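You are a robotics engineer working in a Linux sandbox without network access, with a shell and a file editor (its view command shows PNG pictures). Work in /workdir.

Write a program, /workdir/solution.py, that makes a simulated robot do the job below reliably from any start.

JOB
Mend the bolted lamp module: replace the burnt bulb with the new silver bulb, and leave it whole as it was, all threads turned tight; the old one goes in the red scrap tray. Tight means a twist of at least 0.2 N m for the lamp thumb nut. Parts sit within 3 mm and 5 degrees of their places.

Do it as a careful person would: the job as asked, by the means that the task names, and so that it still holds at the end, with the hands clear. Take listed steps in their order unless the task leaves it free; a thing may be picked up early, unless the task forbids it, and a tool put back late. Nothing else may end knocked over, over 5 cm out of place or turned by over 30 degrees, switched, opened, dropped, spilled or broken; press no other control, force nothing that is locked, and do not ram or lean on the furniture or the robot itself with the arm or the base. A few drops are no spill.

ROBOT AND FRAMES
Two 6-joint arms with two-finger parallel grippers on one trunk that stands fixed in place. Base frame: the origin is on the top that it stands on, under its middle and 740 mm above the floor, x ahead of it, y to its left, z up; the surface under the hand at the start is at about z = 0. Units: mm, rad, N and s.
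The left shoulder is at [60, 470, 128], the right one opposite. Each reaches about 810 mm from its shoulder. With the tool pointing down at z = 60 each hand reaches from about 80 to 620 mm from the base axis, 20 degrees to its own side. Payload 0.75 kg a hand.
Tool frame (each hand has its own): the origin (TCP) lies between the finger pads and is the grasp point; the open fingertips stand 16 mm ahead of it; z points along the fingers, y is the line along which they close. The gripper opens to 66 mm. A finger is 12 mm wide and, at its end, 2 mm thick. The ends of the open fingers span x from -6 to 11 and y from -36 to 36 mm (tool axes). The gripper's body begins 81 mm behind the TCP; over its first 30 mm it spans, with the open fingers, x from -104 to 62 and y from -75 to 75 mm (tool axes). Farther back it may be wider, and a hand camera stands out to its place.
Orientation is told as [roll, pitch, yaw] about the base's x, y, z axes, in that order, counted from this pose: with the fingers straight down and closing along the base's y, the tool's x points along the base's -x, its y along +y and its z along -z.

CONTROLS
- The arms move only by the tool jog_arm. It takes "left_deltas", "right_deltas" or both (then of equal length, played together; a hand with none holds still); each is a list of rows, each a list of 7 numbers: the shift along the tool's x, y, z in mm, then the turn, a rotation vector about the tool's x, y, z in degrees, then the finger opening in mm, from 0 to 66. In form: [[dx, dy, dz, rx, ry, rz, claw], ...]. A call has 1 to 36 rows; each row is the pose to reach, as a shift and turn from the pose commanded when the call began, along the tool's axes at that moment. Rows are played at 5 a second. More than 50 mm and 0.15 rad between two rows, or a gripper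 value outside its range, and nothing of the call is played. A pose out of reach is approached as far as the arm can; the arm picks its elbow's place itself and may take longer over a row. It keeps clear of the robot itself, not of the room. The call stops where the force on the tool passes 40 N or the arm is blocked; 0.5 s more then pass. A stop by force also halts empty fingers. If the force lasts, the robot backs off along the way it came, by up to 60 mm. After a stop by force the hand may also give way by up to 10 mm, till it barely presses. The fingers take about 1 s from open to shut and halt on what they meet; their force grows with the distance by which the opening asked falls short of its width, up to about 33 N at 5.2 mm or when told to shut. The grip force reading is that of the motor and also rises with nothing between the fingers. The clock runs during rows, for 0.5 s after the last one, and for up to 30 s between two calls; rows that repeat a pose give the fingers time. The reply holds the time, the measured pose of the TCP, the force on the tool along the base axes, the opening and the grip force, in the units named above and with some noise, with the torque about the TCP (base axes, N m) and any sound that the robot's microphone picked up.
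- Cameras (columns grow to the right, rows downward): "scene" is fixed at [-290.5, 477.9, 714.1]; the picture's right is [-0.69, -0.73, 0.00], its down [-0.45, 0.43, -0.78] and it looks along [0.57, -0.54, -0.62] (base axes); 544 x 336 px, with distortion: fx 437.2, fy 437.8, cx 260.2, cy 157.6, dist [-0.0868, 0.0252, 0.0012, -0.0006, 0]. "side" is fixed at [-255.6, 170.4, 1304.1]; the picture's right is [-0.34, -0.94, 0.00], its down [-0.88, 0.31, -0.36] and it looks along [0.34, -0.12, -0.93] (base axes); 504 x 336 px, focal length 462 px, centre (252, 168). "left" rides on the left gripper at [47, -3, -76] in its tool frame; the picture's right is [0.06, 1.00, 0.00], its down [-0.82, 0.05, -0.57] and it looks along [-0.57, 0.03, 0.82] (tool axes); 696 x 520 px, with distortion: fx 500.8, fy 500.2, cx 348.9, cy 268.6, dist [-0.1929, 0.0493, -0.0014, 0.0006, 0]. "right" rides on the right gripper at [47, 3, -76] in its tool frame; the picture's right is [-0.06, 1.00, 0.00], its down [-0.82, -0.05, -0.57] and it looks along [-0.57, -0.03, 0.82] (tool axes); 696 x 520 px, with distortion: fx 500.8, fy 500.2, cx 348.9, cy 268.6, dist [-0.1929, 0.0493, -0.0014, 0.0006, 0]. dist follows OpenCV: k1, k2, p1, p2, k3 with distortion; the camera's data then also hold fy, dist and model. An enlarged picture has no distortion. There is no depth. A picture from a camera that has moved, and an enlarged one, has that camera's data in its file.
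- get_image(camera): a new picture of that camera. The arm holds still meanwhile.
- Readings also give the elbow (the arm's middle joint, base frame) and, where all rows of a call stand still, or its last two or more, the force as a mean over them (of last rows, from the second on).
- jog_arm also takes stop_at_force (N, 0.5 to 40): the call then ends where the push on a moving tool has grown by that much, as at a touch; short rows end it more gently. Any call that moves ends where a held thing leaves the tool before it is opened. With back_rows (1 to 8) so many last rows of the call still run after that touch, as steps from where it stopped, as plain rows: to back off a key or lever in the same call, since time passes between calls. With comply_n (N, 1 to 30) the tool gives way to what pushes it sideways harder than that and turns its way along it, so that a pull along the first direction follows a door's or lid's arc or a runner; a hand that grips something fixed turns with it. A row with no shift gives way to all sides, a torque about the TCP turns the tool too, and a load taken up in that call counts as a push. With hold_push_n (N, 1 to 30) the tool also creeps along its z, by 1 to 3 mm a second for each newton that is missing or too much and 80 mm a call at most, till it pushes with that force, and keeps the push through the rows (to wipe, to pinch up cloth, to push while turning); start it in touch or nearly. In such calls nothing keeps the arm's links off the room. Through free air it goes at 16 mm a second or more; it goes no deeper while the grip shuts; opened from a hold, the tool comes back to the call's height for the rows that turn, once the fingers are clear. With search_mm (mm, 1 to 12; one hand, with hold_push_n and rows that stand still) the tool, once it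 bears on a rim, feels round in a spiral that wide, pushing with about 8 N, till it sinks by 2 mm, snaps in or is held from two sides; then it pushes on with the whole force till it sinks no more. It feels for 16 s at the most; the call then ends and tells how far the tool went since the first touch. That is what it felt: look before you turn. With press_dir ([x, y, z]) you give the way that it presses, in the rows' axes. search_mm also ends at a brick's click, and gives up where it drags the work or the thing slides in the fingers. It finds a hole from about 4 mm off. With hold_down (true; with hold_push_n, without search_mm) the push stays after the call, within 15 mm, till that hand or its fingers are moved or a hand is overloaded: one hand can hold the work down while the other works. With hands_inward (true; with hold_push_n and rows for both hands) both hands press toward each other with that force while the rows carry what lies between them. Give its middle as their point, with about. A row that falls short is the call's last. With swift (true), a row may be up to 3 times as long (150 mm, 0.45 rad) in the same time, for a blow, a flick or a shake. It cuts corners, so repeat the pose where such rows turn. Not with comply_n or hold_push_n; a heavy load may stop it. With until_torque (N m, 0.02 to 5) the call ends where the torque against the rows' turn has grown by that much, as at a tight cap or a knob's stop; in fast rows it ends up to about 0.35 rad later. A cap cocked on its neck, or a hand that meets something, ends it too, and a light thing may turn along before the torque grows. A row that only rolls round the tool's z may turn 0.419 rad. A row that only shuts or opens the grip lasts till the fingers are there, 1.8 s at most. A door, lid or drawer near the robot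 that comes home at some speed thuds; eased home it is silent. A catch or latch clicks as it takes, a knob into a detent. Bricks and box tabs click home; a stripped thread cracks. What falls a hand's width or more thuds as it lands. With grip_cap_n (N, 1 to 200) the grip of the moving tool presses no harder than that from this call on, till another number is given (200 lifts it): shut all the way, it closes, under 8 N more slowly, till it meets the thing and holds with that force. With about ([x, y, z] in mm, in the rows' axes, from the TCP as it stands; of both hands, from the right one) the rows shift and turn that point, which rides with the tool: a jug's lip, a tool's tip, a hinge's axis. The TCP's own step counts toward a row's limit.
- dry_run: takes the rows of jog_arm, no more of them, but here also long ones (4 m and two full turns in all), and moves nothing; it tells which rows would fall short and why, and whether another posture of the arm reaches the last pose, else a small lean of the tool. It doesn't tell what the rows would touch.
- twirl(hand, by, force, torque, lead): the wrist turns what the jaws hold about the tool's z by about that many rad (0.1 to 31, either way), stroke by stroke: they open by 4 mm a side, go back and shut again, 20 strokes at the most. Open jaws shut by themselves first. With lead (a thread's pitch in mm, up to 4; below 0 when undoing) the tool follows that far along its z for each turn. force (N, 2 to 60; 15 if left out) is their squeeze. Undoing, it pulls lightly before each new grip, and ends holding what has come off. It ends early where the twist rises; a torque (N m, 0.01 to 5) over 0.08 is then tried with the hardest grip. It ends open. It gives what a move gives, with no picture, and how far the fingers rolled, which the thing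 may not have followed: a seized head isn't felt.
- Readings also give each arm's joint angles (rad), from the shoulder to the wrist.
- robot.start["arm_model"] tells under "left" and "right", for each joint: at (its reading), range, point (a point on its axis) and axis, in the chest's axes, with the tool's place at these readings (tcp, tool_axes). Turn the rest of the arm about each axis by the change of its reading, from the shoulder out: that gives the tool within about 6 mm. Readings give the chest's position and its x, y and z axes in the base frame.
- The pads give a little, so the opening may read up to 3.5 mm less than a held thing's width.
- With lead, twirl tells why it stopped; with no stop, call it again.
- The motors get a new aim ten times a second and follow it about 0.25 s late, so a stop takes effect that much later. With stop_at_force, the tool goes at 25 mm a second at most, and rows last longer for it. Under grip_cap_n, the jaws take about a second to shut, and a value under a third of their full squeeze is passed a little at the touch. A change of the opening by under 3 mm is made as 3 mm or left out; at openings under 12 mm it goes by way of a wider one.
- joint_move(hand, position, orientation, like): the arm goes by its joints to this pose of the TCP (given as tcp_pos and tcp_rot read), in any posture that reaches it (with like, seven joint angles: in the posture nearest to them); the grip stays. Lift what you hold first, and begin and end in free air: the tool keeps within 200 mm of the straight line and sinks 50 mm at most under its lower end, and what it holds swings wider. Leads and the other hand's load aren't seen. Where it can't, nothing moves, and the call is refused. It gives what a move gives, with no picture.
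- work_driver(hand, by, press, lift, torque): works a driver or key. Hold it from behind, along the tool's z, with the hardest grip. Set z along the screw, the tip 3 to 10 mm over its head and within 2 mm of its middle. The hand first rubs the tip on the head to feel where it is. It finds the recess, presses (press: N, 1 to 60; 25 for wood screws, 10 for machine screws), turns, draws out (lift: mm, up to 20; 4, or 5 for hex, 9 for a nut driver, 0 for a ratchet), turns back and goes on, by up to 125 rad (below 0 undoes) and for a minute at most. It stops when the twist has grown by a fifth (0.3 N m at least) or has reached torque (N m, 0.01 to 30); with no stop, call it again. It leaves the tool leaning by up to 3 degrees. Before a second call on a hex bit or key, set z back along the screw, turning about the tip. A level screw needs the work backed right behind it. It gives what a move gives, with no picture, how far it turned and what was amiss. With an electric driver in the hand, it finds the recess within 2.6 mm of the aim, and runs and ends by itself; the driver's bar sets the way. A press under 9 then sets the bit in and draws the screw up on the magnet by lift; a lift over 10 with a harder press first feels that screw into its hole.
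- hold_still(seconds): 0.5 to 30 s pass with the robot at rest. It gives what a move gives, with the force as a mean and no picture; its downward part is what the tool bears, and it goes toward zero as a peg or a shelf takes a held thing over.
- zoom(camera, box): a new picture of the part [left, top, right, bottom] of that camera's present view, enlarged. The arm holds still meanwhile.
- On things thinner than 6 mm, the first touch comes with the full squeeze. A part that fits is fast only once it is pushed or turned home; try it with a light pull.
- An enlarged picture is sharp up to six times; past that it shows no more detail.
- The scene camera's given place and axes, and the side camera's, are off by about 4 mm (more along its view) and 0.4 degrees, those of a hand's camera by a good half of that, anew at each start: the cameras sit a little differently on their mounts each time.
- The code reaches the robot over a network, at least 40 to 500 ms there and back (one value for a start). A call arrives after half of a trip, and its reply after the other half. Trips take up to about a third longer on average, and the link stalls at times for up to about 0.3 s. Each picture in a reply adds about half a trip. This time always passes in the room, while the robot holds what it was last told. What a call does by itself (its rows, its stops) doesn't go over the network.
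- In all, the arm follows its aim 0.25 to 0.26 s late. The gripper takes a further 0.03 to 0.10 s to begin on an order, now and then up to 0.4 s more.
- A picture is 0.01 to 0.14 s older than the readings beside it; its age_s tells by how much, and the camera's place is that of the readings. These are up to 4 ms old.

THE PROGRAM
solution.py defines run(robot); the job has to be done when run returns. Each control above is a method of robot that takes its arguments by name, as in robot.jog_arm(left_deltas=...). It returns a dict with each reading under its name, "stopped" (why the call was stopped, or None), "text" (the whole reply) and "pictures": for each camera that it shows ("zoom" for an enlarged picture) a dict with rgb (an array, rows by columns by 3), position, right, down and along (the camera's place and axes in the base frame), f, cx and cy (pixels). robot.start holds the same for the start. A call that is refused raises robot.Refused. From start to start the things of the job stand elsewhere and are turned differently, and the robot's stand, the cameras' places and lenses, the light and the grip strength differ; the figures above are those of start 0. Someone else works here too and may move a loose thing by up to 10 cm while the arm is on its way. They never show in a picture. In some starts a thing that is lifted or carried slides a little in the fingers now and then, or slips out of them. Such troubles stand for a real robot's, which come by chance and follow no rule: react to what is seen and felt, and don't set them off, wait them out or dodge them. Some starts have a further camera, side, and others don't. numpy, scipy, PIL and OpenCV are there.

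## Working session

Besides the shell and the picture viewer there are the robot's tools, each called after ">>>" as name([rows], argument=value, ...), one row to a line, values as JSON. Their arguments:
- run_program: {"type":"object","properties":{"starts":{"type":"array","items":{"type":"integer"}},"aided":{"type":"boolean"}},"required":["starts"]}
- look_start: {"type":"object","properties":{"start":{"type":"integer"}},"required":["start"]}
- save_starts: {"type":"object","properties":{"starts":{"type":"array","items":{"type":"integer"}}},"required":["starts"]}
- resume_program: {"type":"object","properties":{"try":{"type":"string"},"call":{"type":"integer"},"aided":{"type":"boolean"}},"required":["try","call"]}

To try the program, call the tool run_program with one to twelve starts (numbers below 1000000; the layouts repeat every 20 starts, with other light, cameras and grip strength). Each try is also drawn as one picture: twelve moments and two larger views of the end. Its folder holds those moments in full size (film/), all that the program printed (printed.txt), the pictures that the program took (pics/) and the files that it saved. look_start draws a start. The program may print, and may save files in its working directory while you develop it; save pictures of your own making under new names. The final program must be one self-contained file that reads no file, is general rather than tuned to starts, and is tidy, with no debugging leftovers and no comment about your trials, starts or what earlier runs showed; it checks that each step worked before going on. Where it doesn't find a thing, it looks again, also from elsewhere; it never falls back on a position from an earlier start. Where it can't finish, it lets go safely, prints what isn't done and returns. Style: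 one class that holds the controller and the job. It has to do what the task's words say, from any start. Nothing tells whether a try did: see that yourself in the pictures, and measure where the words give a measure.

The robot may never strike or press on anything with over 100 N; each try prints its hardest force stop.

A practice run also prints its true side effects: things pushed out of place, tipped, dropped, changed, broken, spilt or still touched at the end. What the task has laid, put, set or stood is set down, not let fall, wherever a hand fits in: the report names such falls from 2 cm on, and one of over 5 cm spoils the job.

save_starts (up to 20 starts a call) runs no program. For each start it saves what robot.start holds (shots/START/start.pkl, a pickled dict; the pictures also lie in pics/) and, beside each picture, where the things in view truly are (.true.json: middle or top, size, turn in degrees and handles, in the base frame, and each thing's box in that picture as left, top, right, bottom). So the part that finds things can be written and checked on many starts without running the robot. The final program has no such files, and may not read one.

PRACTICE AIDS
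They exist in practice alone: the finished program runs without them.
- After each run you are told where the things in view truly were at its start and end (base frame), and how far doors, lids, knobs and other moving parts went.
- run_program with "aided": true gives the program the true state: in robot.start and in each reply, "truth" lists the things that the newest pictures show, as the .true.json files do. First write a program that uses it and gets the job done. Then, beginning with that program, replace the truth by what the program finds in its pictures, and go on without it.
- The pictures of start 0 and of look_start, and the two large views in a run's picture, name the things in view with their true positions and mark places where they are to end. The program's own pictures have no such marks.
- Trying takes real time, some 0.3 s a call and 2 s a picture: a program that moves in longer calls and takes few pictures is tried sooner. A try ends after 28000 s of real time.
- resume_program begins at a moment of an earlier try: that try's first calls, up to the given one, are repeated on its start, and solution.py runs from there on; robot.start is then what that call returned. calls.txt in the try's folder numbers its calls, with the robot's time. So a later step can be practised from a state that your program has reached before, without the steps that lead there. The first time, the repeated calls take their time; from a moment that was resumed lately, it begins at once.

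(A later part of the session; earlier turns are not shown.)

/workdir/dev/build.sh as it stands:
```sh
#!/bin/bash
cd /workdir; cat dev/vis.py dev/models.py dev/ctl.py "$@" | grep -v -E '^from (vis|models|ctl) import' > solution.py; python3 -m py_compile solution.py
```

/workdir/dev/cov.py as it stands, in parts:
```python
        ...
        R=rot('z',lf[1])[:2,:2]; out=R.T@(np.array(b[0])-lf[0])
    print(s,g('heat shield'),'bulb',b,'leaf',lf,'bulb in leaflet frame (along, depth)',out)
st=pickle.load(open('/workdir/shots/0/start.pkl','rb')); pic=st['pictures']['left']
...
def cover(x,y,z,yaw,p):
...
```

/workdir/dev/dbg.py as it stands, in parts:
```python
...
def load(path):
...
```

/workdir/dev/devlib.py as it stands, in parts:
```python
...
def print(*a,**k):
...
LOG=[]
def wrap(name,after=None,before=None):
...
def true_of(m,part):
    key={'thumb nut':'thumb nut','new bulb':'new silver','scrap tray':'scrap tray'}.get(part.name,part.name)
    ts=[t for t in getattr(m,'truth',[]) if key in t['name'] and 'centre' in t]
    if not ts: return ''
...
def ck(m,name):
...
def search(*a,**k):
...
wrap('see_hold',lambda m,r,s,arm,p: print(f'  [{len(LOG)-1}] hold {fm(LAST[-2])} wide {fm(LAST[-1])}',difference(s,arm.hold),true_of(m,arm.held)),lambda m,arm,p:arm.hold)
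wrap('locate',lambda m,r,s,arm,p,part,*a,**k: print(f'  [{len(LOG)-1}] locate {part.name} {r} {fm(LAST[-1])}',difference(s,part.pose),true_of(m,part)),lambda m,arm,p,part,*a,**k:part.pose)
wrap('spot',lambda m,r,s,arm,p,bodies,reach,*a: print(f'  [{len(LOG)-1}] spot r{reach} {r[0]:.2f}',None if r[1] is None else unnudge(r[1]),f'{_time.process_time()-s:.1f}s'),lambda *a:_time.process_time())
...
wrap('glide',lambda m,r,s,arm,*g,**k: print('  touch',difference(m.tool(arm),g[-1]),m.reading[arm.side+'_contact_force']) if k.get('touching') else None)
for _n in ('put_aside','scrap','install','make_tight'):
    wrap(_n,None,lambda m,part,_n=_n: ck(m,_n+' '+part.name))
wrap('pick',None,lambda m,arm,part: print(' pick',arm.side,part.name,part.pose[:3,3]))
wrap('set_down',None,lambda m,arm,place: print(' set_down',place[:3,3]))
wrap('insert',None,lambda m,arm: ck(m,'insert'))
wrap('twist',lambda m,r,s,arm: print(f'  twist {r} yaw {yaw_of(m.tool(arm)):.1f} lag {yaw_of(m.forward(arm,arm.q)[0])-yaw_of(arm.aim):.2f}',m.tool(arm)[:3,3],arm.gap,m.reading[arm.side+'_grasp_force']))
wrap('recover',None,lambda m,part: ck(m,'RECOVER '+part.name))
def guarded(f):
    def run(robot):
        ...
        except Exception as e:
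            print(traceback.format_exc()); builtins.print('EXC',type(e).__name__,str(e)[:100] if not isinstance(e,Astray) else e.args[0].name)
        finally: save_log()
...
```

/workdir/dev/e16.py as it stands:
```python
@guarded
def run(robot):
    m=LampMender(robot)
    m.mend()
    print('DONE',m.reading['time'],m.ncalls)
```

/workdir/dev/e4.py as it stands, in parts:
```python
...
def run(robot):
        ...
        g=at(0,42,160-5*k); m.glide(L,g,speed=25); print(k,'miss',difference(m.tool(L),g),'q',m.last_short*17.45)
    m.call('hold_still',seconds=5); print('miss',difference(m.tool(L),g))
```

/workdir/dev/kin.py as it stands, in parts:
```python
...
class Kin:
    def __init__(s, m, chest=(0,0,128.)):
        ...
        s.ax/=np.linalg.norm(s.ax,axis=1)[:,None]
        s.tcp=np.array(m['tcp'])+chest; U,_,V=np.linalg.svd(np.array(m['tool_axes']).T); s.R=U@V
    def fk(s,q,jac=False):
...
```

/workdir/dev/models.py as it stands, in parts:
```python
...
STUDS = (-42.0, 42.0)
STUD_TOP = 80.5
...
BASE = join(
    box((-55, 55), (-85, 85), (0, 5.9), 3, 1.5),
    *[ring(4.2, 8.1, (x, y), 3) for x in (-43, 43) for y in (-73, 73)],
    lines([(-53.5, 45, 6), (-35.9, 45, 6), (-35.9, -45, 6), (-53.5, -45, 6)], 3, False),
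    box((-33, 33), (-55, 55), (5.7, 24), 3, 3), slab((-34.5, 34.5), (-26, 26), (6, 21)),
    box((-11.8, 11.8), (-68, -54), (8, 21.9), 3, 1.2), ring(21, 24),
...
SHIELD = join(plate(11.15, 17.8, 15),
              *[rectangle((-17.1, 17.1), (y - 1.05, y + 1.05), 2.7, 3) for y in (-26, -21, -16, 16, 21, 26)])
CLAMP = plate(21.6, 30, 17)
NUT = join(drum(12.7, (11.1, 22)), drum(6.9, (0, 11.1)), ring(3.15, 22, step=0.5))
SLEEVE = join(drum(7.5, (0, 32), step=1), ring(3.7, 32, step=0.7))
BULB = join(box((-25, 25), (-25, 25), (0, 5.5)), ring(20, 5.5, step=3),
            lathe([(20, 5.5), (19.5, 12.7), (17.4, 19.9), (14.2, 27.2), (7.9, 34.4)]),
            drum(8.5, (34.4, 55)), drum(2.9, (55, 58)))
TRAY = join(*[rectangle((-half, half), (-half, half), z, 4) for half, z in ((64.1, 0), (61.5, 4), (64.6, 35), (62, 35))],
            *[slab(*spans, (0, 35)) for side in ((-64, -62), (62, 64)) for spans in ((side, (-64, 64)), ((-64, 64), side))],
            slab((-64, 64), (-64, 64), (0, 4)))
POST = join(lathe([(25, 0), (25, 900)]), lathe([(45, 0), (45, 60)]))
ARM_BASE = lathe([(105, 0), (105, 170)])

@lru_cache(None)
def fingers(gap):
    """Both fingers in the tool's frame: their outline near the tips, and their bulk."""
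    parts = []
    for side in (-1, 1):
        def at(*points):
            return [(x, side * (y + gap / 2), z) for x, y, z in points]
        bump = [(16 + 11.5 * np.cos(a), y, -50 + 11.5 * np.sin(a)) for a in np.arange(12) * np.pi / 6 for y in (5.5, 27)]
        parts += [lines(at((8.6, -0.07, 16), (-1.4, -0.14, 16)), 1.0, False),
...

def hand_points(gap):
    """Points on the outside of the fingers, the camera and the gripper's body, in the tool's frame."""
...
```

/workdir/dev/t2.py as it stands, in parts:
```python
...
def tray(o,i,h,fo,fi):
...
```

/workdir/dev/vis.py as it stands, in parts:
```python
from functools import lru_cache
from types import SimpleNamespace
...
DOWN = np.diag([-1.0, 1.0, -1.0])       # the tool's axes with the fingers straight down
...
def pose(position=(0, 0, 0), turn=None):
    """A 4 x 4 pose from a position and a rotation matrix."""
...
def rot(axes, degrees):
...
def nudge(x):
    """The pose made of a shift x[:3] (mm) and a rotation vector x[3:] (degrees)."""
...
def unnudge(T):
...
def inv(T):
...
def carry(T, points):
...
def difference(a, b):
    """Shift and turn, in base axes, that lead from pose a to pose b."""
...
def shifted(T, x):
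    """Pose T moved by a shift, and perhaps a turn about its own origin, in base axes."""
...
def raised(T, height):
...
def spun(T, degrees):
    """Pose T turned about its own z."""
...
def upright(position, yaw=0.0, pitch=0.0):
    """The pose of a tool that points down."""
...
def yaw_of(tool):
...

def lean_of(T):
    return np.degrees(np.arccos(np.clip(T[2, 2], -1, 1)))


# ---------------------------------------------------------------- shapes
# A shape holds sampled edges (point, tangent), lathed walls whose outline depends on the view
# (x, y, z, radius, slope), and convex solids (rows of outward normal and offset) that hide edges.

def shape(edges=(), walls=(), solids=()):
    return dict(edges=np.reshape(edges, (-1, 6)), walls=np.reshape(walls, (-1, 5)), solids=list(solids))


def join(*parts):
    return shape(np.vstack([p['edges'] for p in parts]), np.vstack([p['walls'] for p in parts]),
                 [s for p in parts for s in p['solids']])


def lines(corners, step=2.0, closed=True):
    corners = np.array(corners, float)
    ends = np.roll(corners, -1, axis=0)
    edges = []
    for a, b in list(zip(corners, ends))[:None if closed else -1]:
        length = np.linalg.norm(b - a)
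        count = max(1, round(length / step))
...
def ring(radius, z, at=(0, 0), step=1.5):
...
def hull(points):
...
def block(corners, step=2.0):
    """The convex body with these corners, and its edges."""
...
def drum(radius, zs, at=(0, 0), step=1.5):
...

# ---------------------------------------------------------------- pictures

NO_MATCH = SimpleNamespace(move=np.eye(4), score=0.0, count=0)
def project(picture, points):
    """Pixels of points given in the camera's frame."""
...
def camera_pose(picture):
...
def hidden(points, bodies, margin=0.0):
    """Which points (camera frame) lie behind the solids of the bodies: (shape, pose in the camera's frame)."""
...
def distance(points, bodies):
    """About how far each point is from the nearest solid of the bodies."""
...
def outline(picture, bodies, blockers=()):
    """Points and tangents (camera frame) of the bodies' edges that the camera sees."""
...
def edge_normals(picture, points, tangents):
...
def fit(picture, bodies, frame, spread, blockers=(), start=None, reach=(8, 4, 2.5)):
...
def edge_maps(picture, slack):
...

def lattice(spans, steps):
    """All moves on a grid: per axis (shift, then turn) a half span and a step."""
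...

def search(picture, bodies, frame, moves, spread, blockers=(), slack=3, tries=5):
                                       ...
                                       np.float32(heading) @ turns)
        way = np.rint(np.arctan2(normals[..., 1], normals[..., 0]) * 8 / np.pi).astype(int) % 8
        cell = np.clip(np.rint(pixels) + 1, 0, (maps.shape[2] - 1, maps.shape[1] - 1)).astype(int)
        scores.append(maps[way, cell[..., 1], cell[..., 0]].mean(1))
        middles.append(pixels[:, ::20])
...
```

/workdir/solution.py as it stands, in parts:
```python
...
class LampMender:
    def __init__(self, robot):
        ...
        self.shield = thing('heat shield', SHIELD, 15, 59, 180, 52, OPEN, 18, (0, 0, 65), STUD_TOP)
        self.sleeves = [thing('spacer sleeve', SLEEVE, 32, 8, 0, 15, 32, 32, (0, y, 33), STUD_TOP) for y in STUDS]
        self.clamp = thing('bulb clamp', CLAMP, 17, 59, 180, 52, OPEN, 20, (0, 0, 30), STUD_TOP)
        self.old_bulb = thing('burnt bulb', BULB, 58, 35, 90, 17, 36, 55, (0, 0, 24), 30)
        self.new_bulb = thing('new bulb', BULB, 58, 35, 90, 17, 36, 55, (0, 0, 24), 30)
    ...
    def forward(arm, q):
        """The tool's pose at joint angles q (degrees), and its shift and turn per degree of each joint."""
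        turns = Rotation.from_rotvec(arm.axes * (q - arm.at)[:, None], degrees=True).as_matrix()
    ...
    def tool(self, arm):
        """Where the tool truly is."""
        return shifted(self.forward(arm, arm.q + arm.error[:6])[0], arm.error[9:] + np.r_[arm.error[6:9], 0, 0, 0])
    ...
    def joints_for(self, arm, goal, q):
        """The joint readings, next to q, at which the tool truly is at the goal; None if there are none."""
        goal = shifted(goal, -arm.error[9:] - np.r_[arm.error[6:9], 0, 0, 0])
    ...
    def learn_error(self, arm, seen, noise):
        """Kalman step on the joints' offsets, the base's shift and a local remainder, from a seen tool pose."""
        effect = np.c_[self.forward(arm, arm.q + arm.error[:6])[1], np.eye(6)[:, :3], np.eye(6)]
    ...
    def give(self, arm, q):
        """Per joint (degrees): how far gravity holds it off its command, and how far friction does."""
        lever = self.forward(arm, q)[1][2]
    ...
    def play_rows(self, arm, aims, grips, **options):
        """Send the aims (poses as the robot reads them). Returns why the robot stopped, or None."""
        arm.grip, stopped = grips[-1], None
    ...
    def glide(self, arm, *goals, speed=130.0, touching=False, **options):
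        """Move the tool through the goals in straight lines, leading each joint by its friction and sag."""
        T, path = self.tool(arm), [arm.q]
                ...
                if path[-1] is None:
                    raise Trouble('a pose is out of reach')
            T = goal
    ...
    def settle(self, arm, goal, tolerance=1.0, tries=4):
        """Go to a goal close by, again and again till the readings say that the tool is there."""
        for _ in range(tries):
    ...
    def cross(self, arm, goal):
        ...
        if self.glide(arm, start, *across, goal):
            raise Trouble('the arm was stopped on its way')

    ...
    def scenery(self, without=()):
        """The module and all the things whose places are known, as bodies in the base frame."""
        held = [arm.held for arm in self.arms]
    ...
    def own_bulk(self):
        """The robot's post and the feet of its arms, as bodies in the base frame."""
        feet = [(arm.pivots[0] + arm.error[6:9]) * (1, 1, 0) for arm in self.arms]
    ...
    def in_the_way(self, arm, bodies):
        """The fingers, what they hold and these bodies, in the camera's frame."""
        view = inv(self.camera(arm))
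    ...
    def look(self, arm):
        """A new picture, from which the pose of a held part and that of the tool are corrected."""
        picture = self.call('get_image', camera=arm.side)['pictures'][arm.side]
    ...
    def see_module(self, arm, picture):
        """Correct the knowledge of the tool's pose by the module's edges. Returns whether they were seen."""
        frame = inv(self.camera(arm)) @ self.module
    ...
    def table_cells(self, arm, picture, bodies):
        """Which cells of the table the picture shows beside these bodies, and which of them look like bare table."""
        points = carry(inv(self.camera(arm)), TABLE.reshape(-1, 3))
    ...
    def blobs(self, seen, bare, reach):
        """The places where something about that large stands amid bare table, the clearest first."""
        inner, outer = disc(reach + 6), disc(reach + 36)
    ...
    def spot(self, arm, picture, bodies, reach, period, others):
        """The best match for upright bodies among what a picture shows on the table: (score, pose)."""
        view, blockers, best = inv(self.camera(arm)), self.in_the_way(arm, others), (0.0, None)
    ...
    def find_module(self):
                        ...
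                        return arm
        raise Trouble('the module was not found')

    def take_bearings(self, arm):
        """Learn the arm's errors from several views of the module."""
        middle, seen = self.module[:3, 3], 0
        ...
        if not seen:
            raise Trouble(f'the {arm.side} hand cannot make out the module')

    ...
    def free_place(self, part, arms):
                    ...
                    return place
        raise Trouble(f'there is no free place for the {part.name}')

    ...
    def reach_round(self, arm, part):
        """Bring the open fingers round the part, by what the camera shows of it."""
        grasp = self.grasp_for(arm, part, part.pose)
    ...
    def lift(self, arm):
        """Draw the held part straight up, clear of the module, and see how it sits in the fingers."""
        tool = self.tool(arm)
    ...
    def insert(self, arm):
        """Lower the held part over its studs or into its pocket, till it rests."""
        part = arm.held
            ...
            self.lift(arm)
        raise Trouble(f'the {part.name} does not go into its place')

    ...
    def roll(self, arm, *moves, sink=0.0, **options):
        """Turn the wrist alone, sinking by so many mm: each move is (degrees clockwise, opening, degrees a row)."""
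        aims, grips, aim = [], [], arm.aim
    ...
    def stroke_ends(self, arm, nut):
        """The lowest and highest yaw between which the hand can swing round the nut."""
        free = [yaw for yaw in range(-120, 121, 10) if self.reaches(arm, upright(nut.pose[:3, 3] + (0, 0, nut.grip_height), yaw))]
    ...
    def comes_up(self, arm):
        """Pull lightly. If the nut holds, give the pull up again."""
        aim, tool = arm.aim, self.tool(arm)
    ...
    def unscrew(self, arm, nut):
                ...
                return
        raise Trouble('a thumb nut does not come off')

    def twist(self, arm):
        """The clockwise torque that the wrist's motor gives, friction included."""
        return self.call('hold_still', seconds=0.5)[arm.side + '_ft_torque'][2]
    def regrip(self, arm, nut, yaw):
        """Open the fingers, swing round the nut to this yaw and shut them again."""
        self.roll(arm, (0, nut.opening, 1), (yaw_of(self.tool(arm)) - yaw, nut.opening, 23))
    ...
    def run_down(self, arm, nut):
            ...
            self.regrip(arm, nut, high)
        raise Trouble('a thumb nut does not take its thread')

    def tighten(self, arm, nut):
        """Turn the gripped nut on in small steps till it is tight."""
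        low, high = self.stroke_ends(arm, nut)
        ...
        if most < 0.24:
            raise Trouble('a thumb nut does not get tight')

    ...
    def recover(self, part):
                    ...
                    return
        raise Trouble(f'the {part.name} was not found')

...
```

View /workdir/runs/020_start7/film.png

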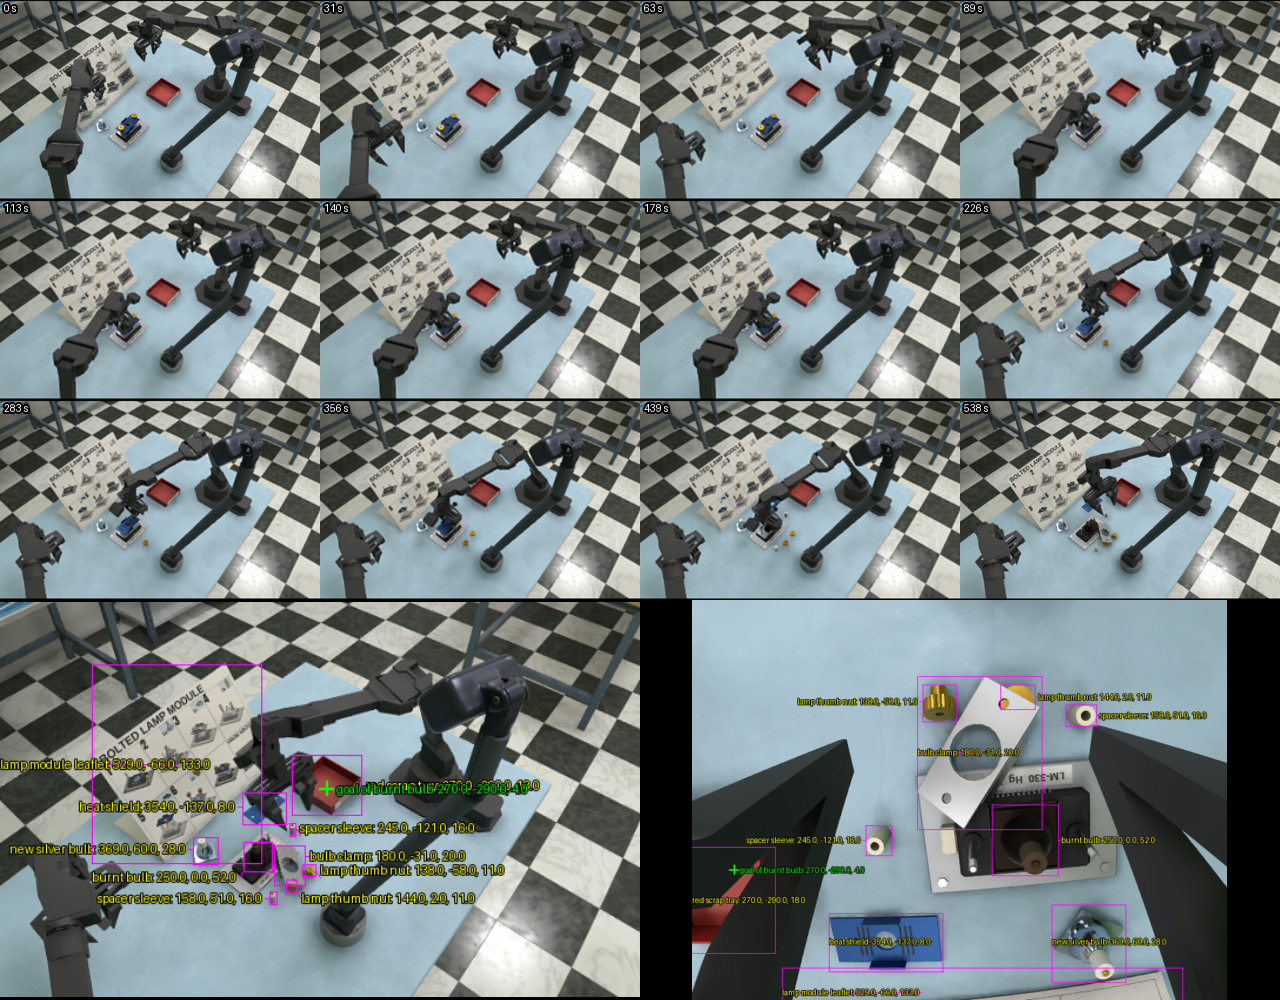

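View /workdir/view/m.png

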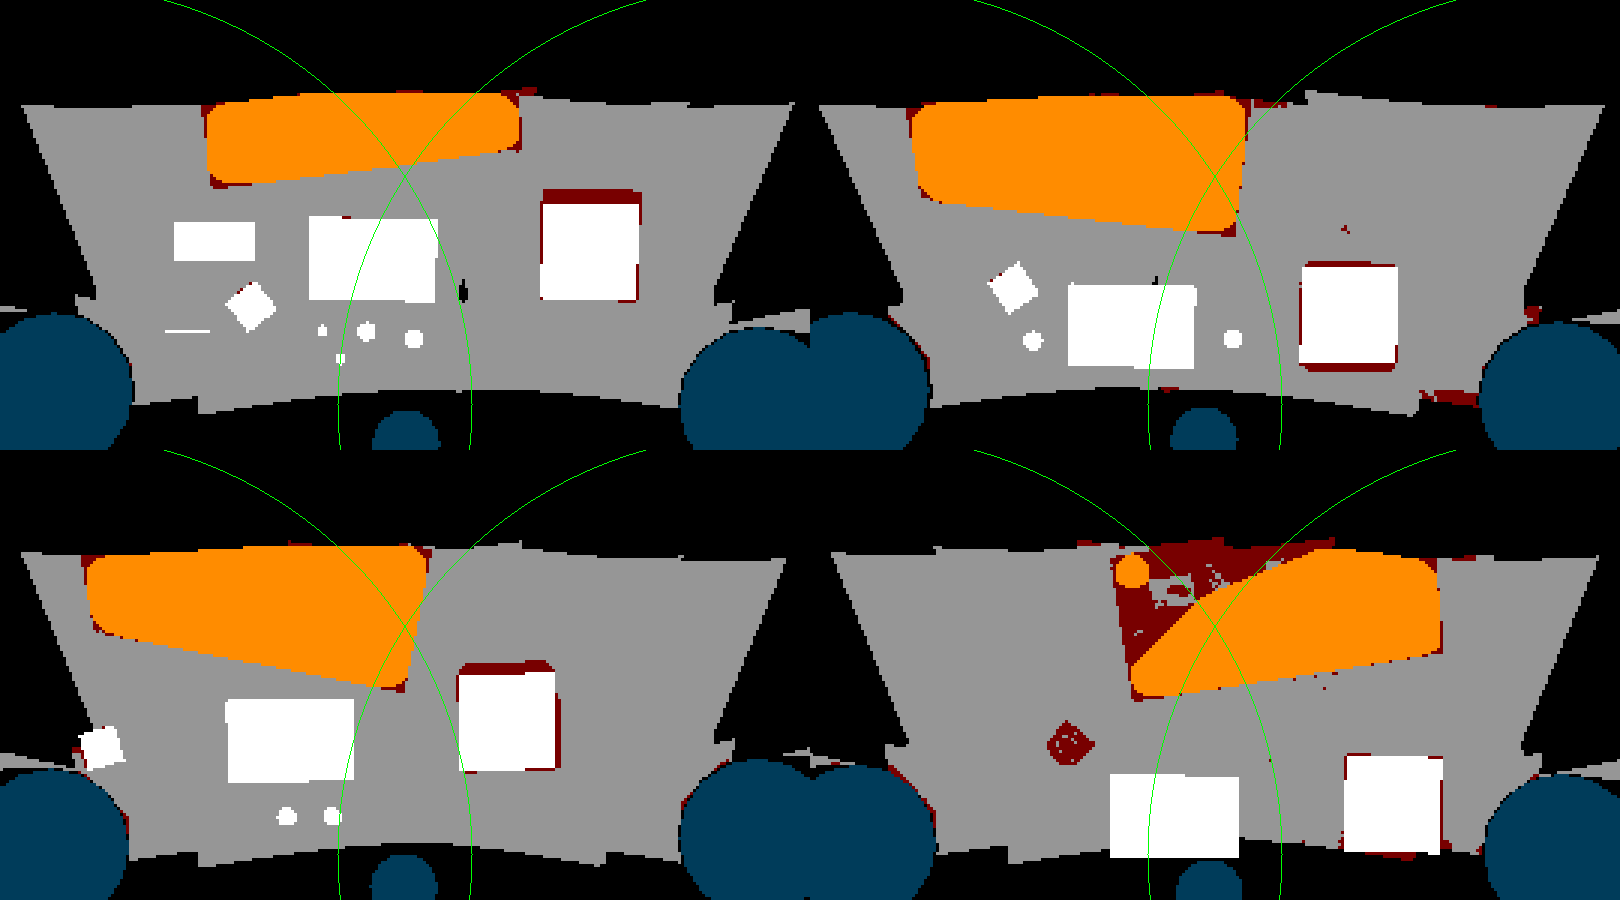

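```bash
cd /workdir && cat runs/020_start7/printed.txt | head; grep -n "left the tool" -B3 -A6 runs/020_start7/out.txt | cut -c1-200; grep -n -E "^5[0-9][0-9]|^2[2-4][0-9]" runs/020_start7/calls.txt | cut -c1-160 | tail -22; python3 - <<'E'
import pickle
s=pickle.load(open('shots/0/start.pkl','rb'))
print(s.keys()); print(s['text'][:1500])
E
```

```text
EXC Trouble the bulb clamp keeps getting away
113-  [39] hold 0.61/387 wide 0.61/387 [-0.64  0.29  0.   -0.14 -0.35  0.09] mine [250.4  14.9 104.1] yaw 2 lean 1.2 true [249.0, 0.0, 105.0] -90.0 0
114-  [39] module 0.00/0 no
115- set_down [ 156. -144.    0.]
116:   !! call 231 stopped: stopped in row 8 (right hand): the held thing left the tool; the commanded pose is now the measured one
117-== checkpoint RECOVER bulb clamp call 231 t 453.8
118-  [40] module 0.68/419 [ 0.35 -0.48 -0.08 -0.03 -0.21 -0.03]
119-  [40] spot r59 0.58 [179.99 -24.13  14.09   1.06  -5.13  54.07] 5.2s
120-== checkpoint put_aside bulb clamp call 233 t 458.2
121- pick right bulb clamp [179.99 -24.13   0.  ]
122-  [41] module 0.61/750 [-0.14  0.06  0.68  0.12 -0.04  0.08]
228:228 447.6 s jog_arm
229:229 450.6 s jog_arm
230:230 450.6 s get_image
231:231 453.8 s jog_arm
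232:232 458.2 s jog_arm
233:233 458.3 s get_image
234:234 466.7 s jog_arm
235:235 466.8 s get_image
236:236 470.4 s jog_arm
237:237 470.5 s get_image
238:238 474.2 s jog_arm
239:239 474.3 s get_image
240:240 482.0 s jog_arm
241:241 482.1 s get_image
242:242 490.3 s jog_arm
243:243 490.4 s get_image
244:244 494.1 s jog_arm
245:245 494.2 s get_image
246:246 497.9 s jog_arm
247:247 498.0 s get_image
248:248 506.4 s jog_arm
249:249 506.5 s get_image
dict_keys(['stopped', 'text', 'time', 'left_tcp_pos', 'left_tcp_rot', 'left_contact_force', 'left_ft_torque', 'left_finger_gap', 'left_grasp_force', 'left_joint angles', 'left_elbow', 'right_tcp_pos', 'right_tcp_rot', 'right_contact_force', 'right_ft_torque', 'right_finger_gap', 'right_grasp_force', 'right_joint angles', 'right_elbow', 'chest position', 'chest axes', 'pictures', 'arm_model'])
time: 0.0
left_tcp_pos: [305.7, 180.0, 246.3]
left_tcp_rot: [0.009, 0.005, -0.002]
left_contact_force: [0.4, 0.0, 0.3]
left_ft_torque: [-0.02, -0.01, 0.0]
left_finger_gap: 66.0
left_grasp_force: 0.1
left_joint angles: [0.869, 0.079, 0.0, 1.412, 0.0, 1.66, 0.867]
left_elbow: [114.0, 407.0, 422.0]
right_tcp_pos: [275.1, -93.7, 279.0]
right_tcp_rot: [-0.012, 0.005, 0.0]
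right_contact_force: [0.4, 0.7, -0.2]
right_ft_torque: [-0.01, -0.03, 0.0]
right_finger_gap: 66.0
right_grasp_force: 0.1
right_joint angles: [1.052, 0.307, 0.0, 0.984, 0.0, 1.864, 1.051]
right_elbow: [132.9, -341.9, 396.2]
chest position: [0.0, -0.1, 128.0]
chest axes: [[1.0, -0.0002, 0.0], [0.0002, 1.0, 0.0], [0.0, 0.0, 1.0]]
```

```bash
cd /workdir && cp dev/vis.py dev/old/vis_v2.py && cp dev/models.py dev/old/models_v2.py && cp dev/ctl.py dev/old/ctl_v2b.py && python3 - <<'E'
import re
v=open('dev/vis.py').read()
v=v.replace('''def lean_of(T):
    return np.degrees(np.arccos(np.clip(T[2, 2], -1, 1)))
''','''def lean_of(T):
    return np.degrees(np.arccos(np.clip(T[2, 2], -1, 1)))


def stands(T):
    return lean_of(T) < 8


def levelled(T, height=None):
    """Pose T without its lean, and perhaps at another height."""
    return pose((T[0, 3], T[1, 3], T[2, 3] if height is None else height), rot('z', yaw_of(T)))


def stance(tool):
    """A tool's pose as its position, its tilt from straight down (about x and y) and its yaw before that tilt."""
    axis = np.array([tool[1, 2], -tool[0, 2], 0])
    tilt = axis * (180 - lean_of(tool)) / max(np.linalg.norm(axis), 1e-9)
    return np.r_[tool[:3, 3], tilt[:2], yaw_of(shifted(tool, np.r_[0, 0, 0, -tilt]))]


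def from_stance(x):
    return shifted(upright(x[:3], x[5]), (0, 0, 0, x[3], x[4], 0))
''')
v+='''

def scan(picture, body, frames, span, slack=4):
    """For each of many poses of a body (camera frame): (how well it matches when slid by up to span mm, slid so)."""
    maps, found = edge_maps(picture, slack), []
    for T in frames:
        points, tangents = outline(picture, [(body, T)])
        if len(points) < 24:
            continue
        pick = np.linspace(0, len(points) - 1, 64).astype(int)
        pixels, normals = edge_normals(picture, points[pick], tangents[pick])
        middle = points.mean(0)
        scale = np.linalg.norm(np.diff(project(picture, middle + [(0, 0, 0), (0, 1, 0)]), axis=0))
        slides = np.arange(-span * scale, span * scale, slack - 1)
        rows, columns = (np.clip(np.rint(pixels[:, 1 - k, None] + slides) + 1, 0, maps.shape[k + 1] - 1).astype(int) for k in (0, 1))
        scores = maps[direction(normals)[:, None, None], rows[:, :, None], columns[:, None, :]].mean(0)
        row, column = np.unravel_index(np.argmax(scores), scores.shape)
        found.append(((scores.max() - scores.mean()) * len(points) ** 0.25, shifted(T, (slides[column] / scale, slides[row] / scale, 0))))
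    return sorted(found, key=lambda pair: -pair[0])
'''
v=v.replace('''        way = np.rint(np.arctan2(normals[..., 1], normals[..., 0]) * 8 / np.pi).astype(int) % 8
''','').replace("maps[way, cell","maps[direction(normals), cell")
v=v.replace('''def lattice(spans''','''def direction(normals):
    """Which of the eight edge maps goes with each normal."""
    return np.rint(np.arctan2(normals[..., 1], normals[..., 0]) * 8 / np.pi).astype(int) % 8


def lattice(spans''')
v=v.replace('''# ---------------------------------------------------------------- pictures
''','''def lowest(body, T):
    return carry(T, body['edges'][:, :3])[:, 2].min()


# ---------------------------------------------------------------- pictures
''')
open('dev/vis.py','w').write(v)
m=open('dev/models.py').read()
m=m[:m.index('def hand_points')]+'''@lru_cache(None)
def hand_points(gap):
    """Points on the outside of the fingers, the camera, the gripper's body and the wrist, in the tool's frame."""
    finger = [(x, gap / 2 + 1.5 + 0.46 * up, 16 - up) for up in range(0, 67, 6) for x in (-1.5 - 0.37 * up, 8.5 + 0.25 * up)]
    body = [(55, 10, -75), (62, 10, -85), (-60, 22, -100), (-104, 22, -102), (-115, 22, -125),
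            *[(x, y, -100) for x in (-25, 25) for y in (40, 75)], *[(x, 32, z) for x in (-32, 32) for z in (-190, -240)]]
    return np.array([(x, side * y, z) for side in (-1, 1) for x, y, z in finger + body])
'''
m=m.replace("drum(6.9, (0, 11.1)), ring(3.15, 22, step=0.5))","drum(6.9, (0, 11.1)), *[ring(3.15, z, step=0.5) for z in (0, 22)])")
m=m.replace("ring(3.7, 32, step=0.7))","*[ring(3.7, z, step=0.7) for z in (0, 32)])")
open('dev/models.py','w').write(m)
E
cat > dev/ctl.py <<'E'
from vis import *
from models import *


def thing(name, body, height, reach, period, width=0, opening=0, pinch=0, tipping=0, seat=(0, 0, 0), entry=0):
    """A loose thing. reach: its radius; period: the turn that leaves it the same (0 if round); width, opening, pinch:
    how wide it is where it is gripped, how wide the fingers come and at what height they grip; tipping: the lean from
    which it falls back on its foot; seat: its place in the module; entry: the height at which it meets its guides."""
    return SimpleNamespace(name=name, body=body, height=height, reach=reach, period=period, width=width, opening=opening,
                           pinch=pinch, tipping=tipping, seat=pose(seat), entry=entry, pose=None, lost=False, askew=False)


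# ---------------------------------------------------------------- planning

JOINTS = [0, 1, 3, 4, 5, 6]             # the six of the seven listed joints that move
OPEN, SHUT = 66.0, 0.0
PAD = 8.0                               # how far the middle of the pads lies ahead of the TCP
CRUISE = 99.0                           # the height at which things and fingertips clear the module
THREAD = 6.2                            # how far a nut goes down from the start of its thread
TIGHT = 0.32                            # N m: the 0.2 that the job asks for and a margin for the reading
BEARABLE = 6000.0                       # the highest cost of a plan that is still carried out
LOCAL_SPREAD = np.array([0.8, 0.8, 0.8, 0.3, 0.3, 0.3])
CELL = 4.0
TABLE = np.stack(np.meshgrid(np.arange(0, 600, CELL), np.arange(-540, 540, CELL), 0.0, indexing='ij'), -1)[:, :, 0]


def disc(radius):
    return cv2.getStructuringElement(cv2.MORPH_ELLIPSE, (2 * round(radius / CELL) + 1,) * 2)


def count_around(cells, kernel):
    return cv2.filter2D(np.float32(cells), -1, np.float32(kernel), borderType=cv2.BORDER_CONSTANT)


def table_distance(bodies):
    """About how far each cell of the table is from the bodies."""
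    return distance(TABLE.reshape(-1, 3) + (0, 0, 2), bodies).reshape(TABLE.shape[:2])


def crowding(points, bodies):
    """A cost for points that come close to the bodies."""
    room = distance(points, bodies)
    return (np.maximum(8 - room, 0) ** 2 + 100 * np.maximum(1.5 - room, 0) ** 2).sum()


def cheapest(options, extra, limit=BEARABLE):
    """The best of the (cost, option) pairs once extra(option, what it may cost at most) is added; option None if none."""
    best = limit, None
    for cost, option in sorted(options, key=lambda pair: pair[0]):
        if cost >= best[0]:
            break
        cost += extra(option, best[0] - cost)
        if cost < best[0]:
            best = cost, option
    return best


def aloft(tool, part=None, hold=None):
    """The tool's pose, raised if need be, so that the hand and what it holds clear the module."""
    low = carry(tool, hand_points(OPEN))[:, 2].min()
    return raised(tool, max(0, CRUISE - (min(low, lowest(part.body, tool @ hold)) if part else low)))


def middle_of(part):
    return carry(part.pose, (0, 0, part.height / 2))


def footing(part):
    """The part's pose, without a lean that is too small to be sure of."""
    return levelled(part.pose) if stands(part.pose) else part.pose


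def on_stud(part):
    return part.body is NUT and part.pose[2, 3] > part.seat[2, 3] - 3 and stands(part.pose)


def attitudes(part):
    """A grid of the turns that a thing may have come to rest in."""
    leans = [0] if part.body is TRAY else range(0, 91 if part.body is SLEEVE else 181, 18)
    return [rot('zyz', (spin - heading, lean, heading)) for lean in leans
            for heading in np.linspace(0, 360, max(1, round(20 * np.sin(np.radians(lean)))), endpoint=False)
            for spin in np.arange(0, part.period or 1, 500 / part.reach)]


def holds(part):
    """The ways to hold the part as it lies: (a cost, its pose in the tool's frame). The straighter, the cheaper."""
    T = footing(part)
    level = -yaw_of(T) if stands(T) else np.degrees(np.arctan2(T[2, 1], T[2, 0]))
    spins = (-90, 90) if part.period == 180 else level + np.arange(0, 360, 15)
    pitches = [0] if on_stud(part) else range(-40, 41, 8) if stands(T) else range(-180, 180, 5)
    for spin in spins:
        for pitch in pitches:
            for shallow in (0,) if stands(T) else (0, 4):
                tool = upright((0, 0, part.pinch), spin, pitch) @ pose((0, 0, -PAD - shallow))
                if (T @ tool)[2, 2] < -0.57 and abs((T @ tool)[2, 1]) < 0.6:
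                    yield 10 * abs(pitch) + 10 * shallow + 300 * abs((T @ tool)[2, 1]), inv(tool)


class Setback(Exception):
    """A step went wrong in a way that may be put right."""


class LampMender:
    def __init__(self, robot):
        self.robot = robot
        self.reading = dict(robot.start)
        self.arms = [self.new_arm(side) for side in ('left', 'right')]
        self.nuts = [thing('thumb nut', NUT, 22, 13, 0, 25.4, 40, 17, 16, (0, y, 67.7), STUD_TOP) for y in STUDS]
        self.shield = thing('heat shield', SHIELD, 15, 59, 180, 52, OPEN, 10, 80, (0, 0, 65), STUD_TOP)
        self.sleeves = [thing('spacer sleeve', SLEEVE, 32, 8, 0, 15, 32, 24, 16, (0, y, 33), STUD_TOP) for y in STUDS]
        self.clamp = thing('bulb clamp', CLAMP, 17, 59, 180, 52, OPEN, 12, 80, (0, 0, 30), STUD_TOP)
        self.old_bulb = thing('burnt bulb', BULB, 58, 35, 90, 17, 36, 47, 32, (0, 0, 24), 30)
        self.new_bulb = thing('new bulb', BULB, 58, 35, 90, 17, 36, 47, 32, (0, 0, 24), 30)
        self.tray = thing('scrap tray', TRAY, 35, 92, 90)
        self.cover = [self.clamp, *self.sleeves, self.shield, *self.nuts]
        self.things = [self.old_bulb, *self.cover, self.new_bulb, self.tray]
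        self.module = None
        self.bare = np.zeros(TABLE.shape[:2], bool)
        self.seen = np.zeros(TABLE.shape[:2], bool)
        self.obstacles = []
        self.idle_twists = []

    # ------------------------------------------------------------ arms and readings

    def new_arm(self, side):
        model, chest = self.reading['arm_model'][side], np.array(self.reading['chest position'])
        axes = np.array(model['axis'])[JOINTS]
        arm = SimpleNamespace(
            side=side, sign=1 if side == 'left' else -1, at=np.degrees(model['at'])[JOINTS],
            limits=np.degrees(model['range'])[JOINTS], pivots=np.array(model['point'])[JOINTS] + chest,
            axes=axes / np.linalg.norm(axes, axis=1)[:, None],
            zero=pose(model['tcp'] + chest, Rotation.from_matrix(np.transpose(model['tool_axes'])).as_matrix()),
            error=np.zeros(15), doubt=np.diag(np.r_[4, 1.5, 2, 2.5, 2.5, 3, 30, 20, 2, LOCAL_SPREAD] ** 2),
            grip=OPEN, q=None, held=None, hold=None, resting=False, placed=False)
        self.read_arm(arm)
        sag, play = self.give(arm, arm.q)
        arm.aim = self.forward(arm, arm.q + sag + play * (0, 0.8, 0, 0, 0, 0))[0]
        picture = self.reading['pictures'][side]
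        arm.mount = inv(self.forward(arm, arm.q)[0]) @ camera_pose(picture)
        match = search(picture, [(fingers(OPEN), pose())], inv(arm.mount),
                       lattice((9, 6, 10, 0, 0, 0), (0.5, 0.5, 1, 1, 1, 1)), (4, 4, 4, 0.25, 0.25, 0.25))
        arm.mount = inv(match.move) @ arm.mount
        return arm

    @staticmethod
    def forward(arm, q):
        """The tool's pose at joint angles q (degrees), and its shift and turn per degree of each joint."""
        turns = Rotation.from_rotvec(arm.axes * (q - arm.at)[:, None], degrees=True).as_matrix()
        T, pivots, axes = np.eye(4), [], []
        for pivot, axis, turn in zip(arm.pivots, arm.axes, turns):
            pivots.append(carry(T, pivot))
            axes.append(T[:3, :3] @ axis)
            T = T @ pose(pivot - turn @ pivot, turn)
        T = T @ arm.zero
        return T, np.vstack([np.radians(np.cross(axes, T[:3, 3] - pivots)).T, np.transpose(axes)])

    def read_arm(self, arm):
        q = np.degrees(self.reading[arm.side + '_joint angles'])[JOINTS]
        read = pose(self.reading[arm.side + '_tcp_pos'],
                    Rotation.from_euler('xyz', self.reading[arm.side + '_tcp_rot']).as_matrix() @ DOWN)
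        T, jacobian = self.forward(arm, q)
        weight = np.array([0.05] * 3 + [0.02] * 3) ** -2
        q = q + np.linalg.solve(jacobian.T * weight @ jacobian + 0.02 ** -2 * np.eye(6),
                                jacobian.T * weight @ difference(T, read))
        if arm.q is not None:
            keep = np.r_[np.ones(9), np.full(6, np.exp(-np.abs(q - arm.q).sum() / 60))]
            arm.error = arm.error * keep
            arm.doubt = arm.doubt * np.outer(keep, keep) + np.diag((1 - keep ** 2) * np.r_[np.zeros(9), LOCAL_SPREAD ** 2])
        arm.q, arm.gap = q, self.reading[arm.side + '_finger_gap']

    def call(self, name, **arguments):
        try:
            reply = getattr(self.robot, name)(**arguments)
        except self.robot.Refused as refusal:
            raise Setback(f'the robot refused a call: {refusal}') from refusal
        if 'time' in reply:
            self.reading.update(reply)
            for arm in self.arms:
                self.read_arm(arm)
        return reply

    def tool(self, arm):
        """Where the tool truly is."""
        return shifted(self.forward(arm, arm.q + arm.error[:6])[0], arm.error[9:] + np.r_[arm.error[6:9], 0, 0, 0])

    def camera(self, arm):
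        return self.tool(arm) @ arm.mount

    def joints_for(self, arm, goal, q):
        """The joint readings, next to q, at which the tool truly is at the goal; None if there are none."""
        goal = shifted(goal, -arm.error[9:] - np.r_[arm.error[6:9], 0, 0, 0])
        for _ in range(30):
            T, jacobian = self.forward(arm, q + arm.error[:6])
            miss = difference(T, goal)
            if np.abs(miss).max() < 0.005:
                return q
            step = np.linalg.solve(jacobian.T @ jacobian + 1e-4 * np.eye(6), jacobian.T @ miss)
            q = q + step * min(1, 25 / np.abs(step).max())
        return None

    def reaches(self, arm, goal):
        """Whether the arm gets to the goal with its elbow and wrist still bent and no joint near its end."""
        wrist = carry(goal @ inv(arm.zero), arm.pivots[4])
        if not 150 < np.linalg.norm(wrist - arm.pivots[1] - arm.error[6:9]) < 610 or abs(stance(goal)[5]) > 125:
            return False
        q = self.joints_for(arm, goal, np.r_[60, 10, 80, 0, 90, 60 + arm.sign * stance(goal)[5]])
        return (q is not None and q[2] > 38 and q[4] > 15 and abs(q[3]) < 110
                and (q > arm.limits[:, 0] + 3).all() and (q < arm.limits[:, 1] - 3).all())

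    @staticmethod
    def stretch(arm, place):
        return np.linalg.norm(place[..., :2] - arm.pivots[0, :2], axis=-1)

    def learn_error(self, arm, seen, noise):
        """Kalman step on the joints' offsets, the base's shift and a local remainder, from a seen tool pose."""
        effect = np.c_[self.forward(arm, arm.q + arm.error[:6])[1], np.eye(6)[:, :3], np.eye(6)]
        gain = arm.doubt @ effect.T @ np.linalg.inv(effect @ arm.doubt @ effect.T + noise)
        before = arm.error
        for _ in range(3):
            arm.error = before + gain @ (difference(self.tool(arm), seen) + effect @ (arm.error - before))
        arm.doubt = arm.doubt - gain @ effect @ arm.doubt + np.diag(np.r_[np.zeros(9), 0.1 * LOCAL_SPREAD ** 2])

    # ------------------------------------------------------------ motion

    def give(self, arm, q):
        """Per joint (degrees): how far gravity holds it off its command, and how far friction does."""
        lever = self.forward(arm, q)[1][2]
        return np.array([0, 0.164, 0.066, 0, 0, 0]) * lever, np.array([0.18, 0.17 + 0.115 * abs(lever[1]), 0.46, 0.2, 0.26, 0.24])

    def play_rows(self, arm, aims, grips, **options):
        """Send the aims (poses as the robot reads them). Returns why the robot stopped, or None."""
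        arm.grip, stopped = grips[-1], None
        for k in range(0, len(aims), 36):
            rows = [[*map(float, unnudge(inv(arm.aim) @ aim)), float(grip)]
                    for aim, grip in zip(aims[k:k + 36], grips[k:k + 36])]
            before = self.tool(arm)
            stopped = self.call('jog_arm', **{arm.side + '_deltas': rows}, **options)['stopped']
            arm.aim = aims[k:k + 36][-1]
            if stopped:
                arm.aim = self.forward(arm, arm.q + self.give(arm, arm.q)[0])[0]
            if arm.held and arm.gap < arm.held.width - 6:
                part, arm.held = arm.held, None
                part.pose = (self.tool(arm) if stopped else before) @ arm.hold
                self.miss(part)
            if stopped:
                break
        return stopped

    def jaws(self, arm, opening):
        self.play_rows(arm, [arm.aim] * 2, [opening] * 2)

    def glide(self, arm, *goals, speed=130.0, touching=False):
        """Move the tool through the goals in straight lines, leading each joint by its friction and sag."""
        T, path = self.tool(arm), [arm.q]
        for goal in goals:
            way = difference(T, goal)
            count = int(np.ceil(max(np.linalg.norm(way[:3]) / (speed / 5), np.linalg.norm(way[3:]) / 7, len(goals) == 1) - 0.01))
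            for share in np.arange(1, count + 1) / max(count, 1):
                path.append(self.joints_for(arm, shifted(T, way * share), path[-1]))
                if path[-1] is None:
                    raise Setback('a pose is out of reach')
            T = goal
        if len(path) == 1:
            return
        steps = np.diff(path, axis=0)
        heading = np.clip(steps * len(steps) / 0.03, -1, 1)
        gives = [self.give(arm, q) for q in path]
        commands = [q + sag + play * h for q, (sag, play), h in zip(path, gives, np.vstack([heading[:1], heading]))]
        commands += [commands[-1]] * 2 + [path[-1] + gives[-1][0]]
        stopped = self.play_rows(arm, [self.forward(arm, q)[0] for q in commands], [arm.grip] * len(commands))
        if not touching:
            if stopped:
                raise Setback('the arm was stopped on its way')
            moved = (np.abs(arm.q - path[max(0, len(path) - 4)]) > 0.1) & (np.abs(heading[-1]) == 1)
            arm.aim = self.forward(arm, commands[-1] - 0.4 * (path[-1] - arm.q) * moved)[0]

    def settle(self, arm, goal, tolerance=1.0, tries=4):
        """Go to a goal close by, again and again till the readings say that the tool is there."""
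        for _ in range(tries):
            miss = difference(self.tool(arm), goal)
            if np.hypot(*miss[:2]) < tolerance and abs(miss[2]) < 1.2 and np.abs(miss[3:]).max() < 1.0:
                return
            self.glide(arm, goal, speed=50)

    def travel(self, arm, goal):
        """Go to the goal, once the other arm is out of the way."""
        for other in self.arms:
            if other is not arm:
                self.rest(other)
        arm.resting = False
        self.cross(arm, goal)

    def cross(self, arm, goal):
        """Go to the goal up, across and down, bowing round what is too tall to pass over."""
        start, end = stance(self.tool(arm)), stance(goal)
        legs = 1 + int(max(np.linalg.norm((end - start)[:3]) / 50, np.linalg.norm((end - start)[3:]) / 20))
        bulk = np.vstack([hand_points(OPEN), *([carry(arm.hold, arm.held.body['edges'][::10, :3])] if arm.held else [])])

        def route(bow):
            return [aloft(shifted(from_stance(start + (end - start) * share), (bow * np.sin(np.pi * share), 0, 0)), arm.held, arm.hold)
                    for share in np.linspace(0, 1, legs + 1)]

        def cost(bow):
            return abs(bow) + crowding(np.vstack([carry(T, bulk) for T in route(bow)]), self.own_bulk() + self.obstacles)
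        self.glide(arm, *route(min((0, -30, 30, -60), key=cost)), goal)

    def rest(self, arm):
        if not arm.resting:
            self.cross(arm, upright((230, 380 * arm.sign, 250)))
            arm.resting = True

    # ------------------------------------------------------------ seeing

    def scenery(self, without=None):
        """The module and all the things whose places are known, as bodies in the base frame."""
        gone = [without, *[arm.held for arm in self.arms]]
        return [(BASE, self.module)] * (self.module is not None) + [
            (t.body, t.pose) for t in self.things if t.pose is not None and not t.lost and not any(t is u for u in gone)]

    def own_bulk(self):
        """The robot's post and the feet of its arms, as bodies in the base frame."""
        feet = [(arm.pivots[0] + arm.error[6:9]) * (1, 1, 0) for arm in self.arms]
        return [(POST, pose(np.mean([arm.error[6:9] for arm in self.arms], axis=0))), *[(ARM_BASE, pose(foot)) for foot in feet]]

    def in_the_way(self, arm, bodies):
        """The fingers, what they hold and these bodies, in the camera's frame."""
        view = inv(self.camera(arm))
        held = [(arm.held.body, inv(arm.mount) @ arm.hold)] if arm.held else []
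        return [(fingers(round(arm.gap)), inv(arm.mount)), *held, *[(body, view @ T) for body, T in bodies]]

    def snap(self, arm):
        return self.call('get_image', camera=arm.side)['pictures'][arm.side]

    def look(self, arm):
        """A new picture, from which the pose of a held part and that of the tool are corrected."""
        picture = self.snap(arm)
        if arm.held:
            self.see_hold(arm, picture)
        if self.module is not None:
            self.see_module(arm, picture)
        return picture

    def whole_module(self):
        return [(BASE, pose())] + [(part.body, part.seat) for part in (self.old_bulb, *self.cover)]

    def see_module(self, arm, picture):
        """Correct the knowledge of the tool's pose by the module's edges. Returns whether they were seen."""
        frame = inv(self.camera(arm)) @ self.module
        if arm.placed:
            match = search(picture, [(BASE, pose())], frame, lattice((4, 4, 0, 0, 0, 0), np.ones(6)), (3, 3, 3, 1, 1, 1),
                           self.in_the_way(arm, self.scenery()[1:]), tries=2)
        else:
            match = search(picture, self.whole_module(), frame, lattice((70, 70, 0, 0, 0, 10), (3.5, 3.5, 1, 1, 1, 2.5)),
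                           (40, 40, 20, 5, 5, 5), self.in_the_way(arm, []), slack=4, tries=6)
        if match.score < 0.42 or match.score * np.sqrt(match.count) < 3.9:
            return False
        tool, axes = self.tool(arm), self.module[:3, :3].T
        lever = np.radians(np.cross(np.eye(3), self.module[:3, 3] - tool[:3, 3])).T
        effect = np.block([[axes, axes @ lever], [np.zeros((3, 3)), axes]])
        noise = np.linalg.inv(effect.T @ match.information @ effect / 9 + 1e-4 * np.eye(6)) + np.diag([0.1] * 3 + [0.04] * 3) ** 2
        self.learn_error(arm, self.module @ inv(match.move) @ inv(self.module) @ tool, noise)
        arm.placed = True
        return True

    def see_hold(self, arm, picture):
        """Correct the knowledge of how the part sits in the fingers, in which it may have slid and turned."""
        part, blockers = arm.held, self.in_the_way(arm, self.scenery())
        del blockers[1]
        pads = pose((3, 0, PAD))
        frame, bodies = inv(arm.mount) @ pads, [(part.body, inv(pads) @ arm.hold)]
        twist = 2.0 if part.body is BULB else 0.3
        match = search(picture, bodies, frame, lattice((2, 0, 2, 0, 0, 0), (0.5, 1, 1, 1, 1, 1)),
                       (1.5, 1, 1.5, 0.3, 0.7, twist), blockers, tries=2)
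        for far in (1, 2):
            wide = search(picture, bodies, frame, far * lattice((9, 0, 12, 0, 24, 0), (0.6, 1, 1.2, 1, 3, 1)),
                          (6 * far, 1, 6 * far, 0.5, 12 * far, 3 * twist), blockers, tries=4 * far)
            if wide.score > match.score + 0.04:
                match = wide
            if match.score > 0.42:
                break
        if match.score > 0.3:
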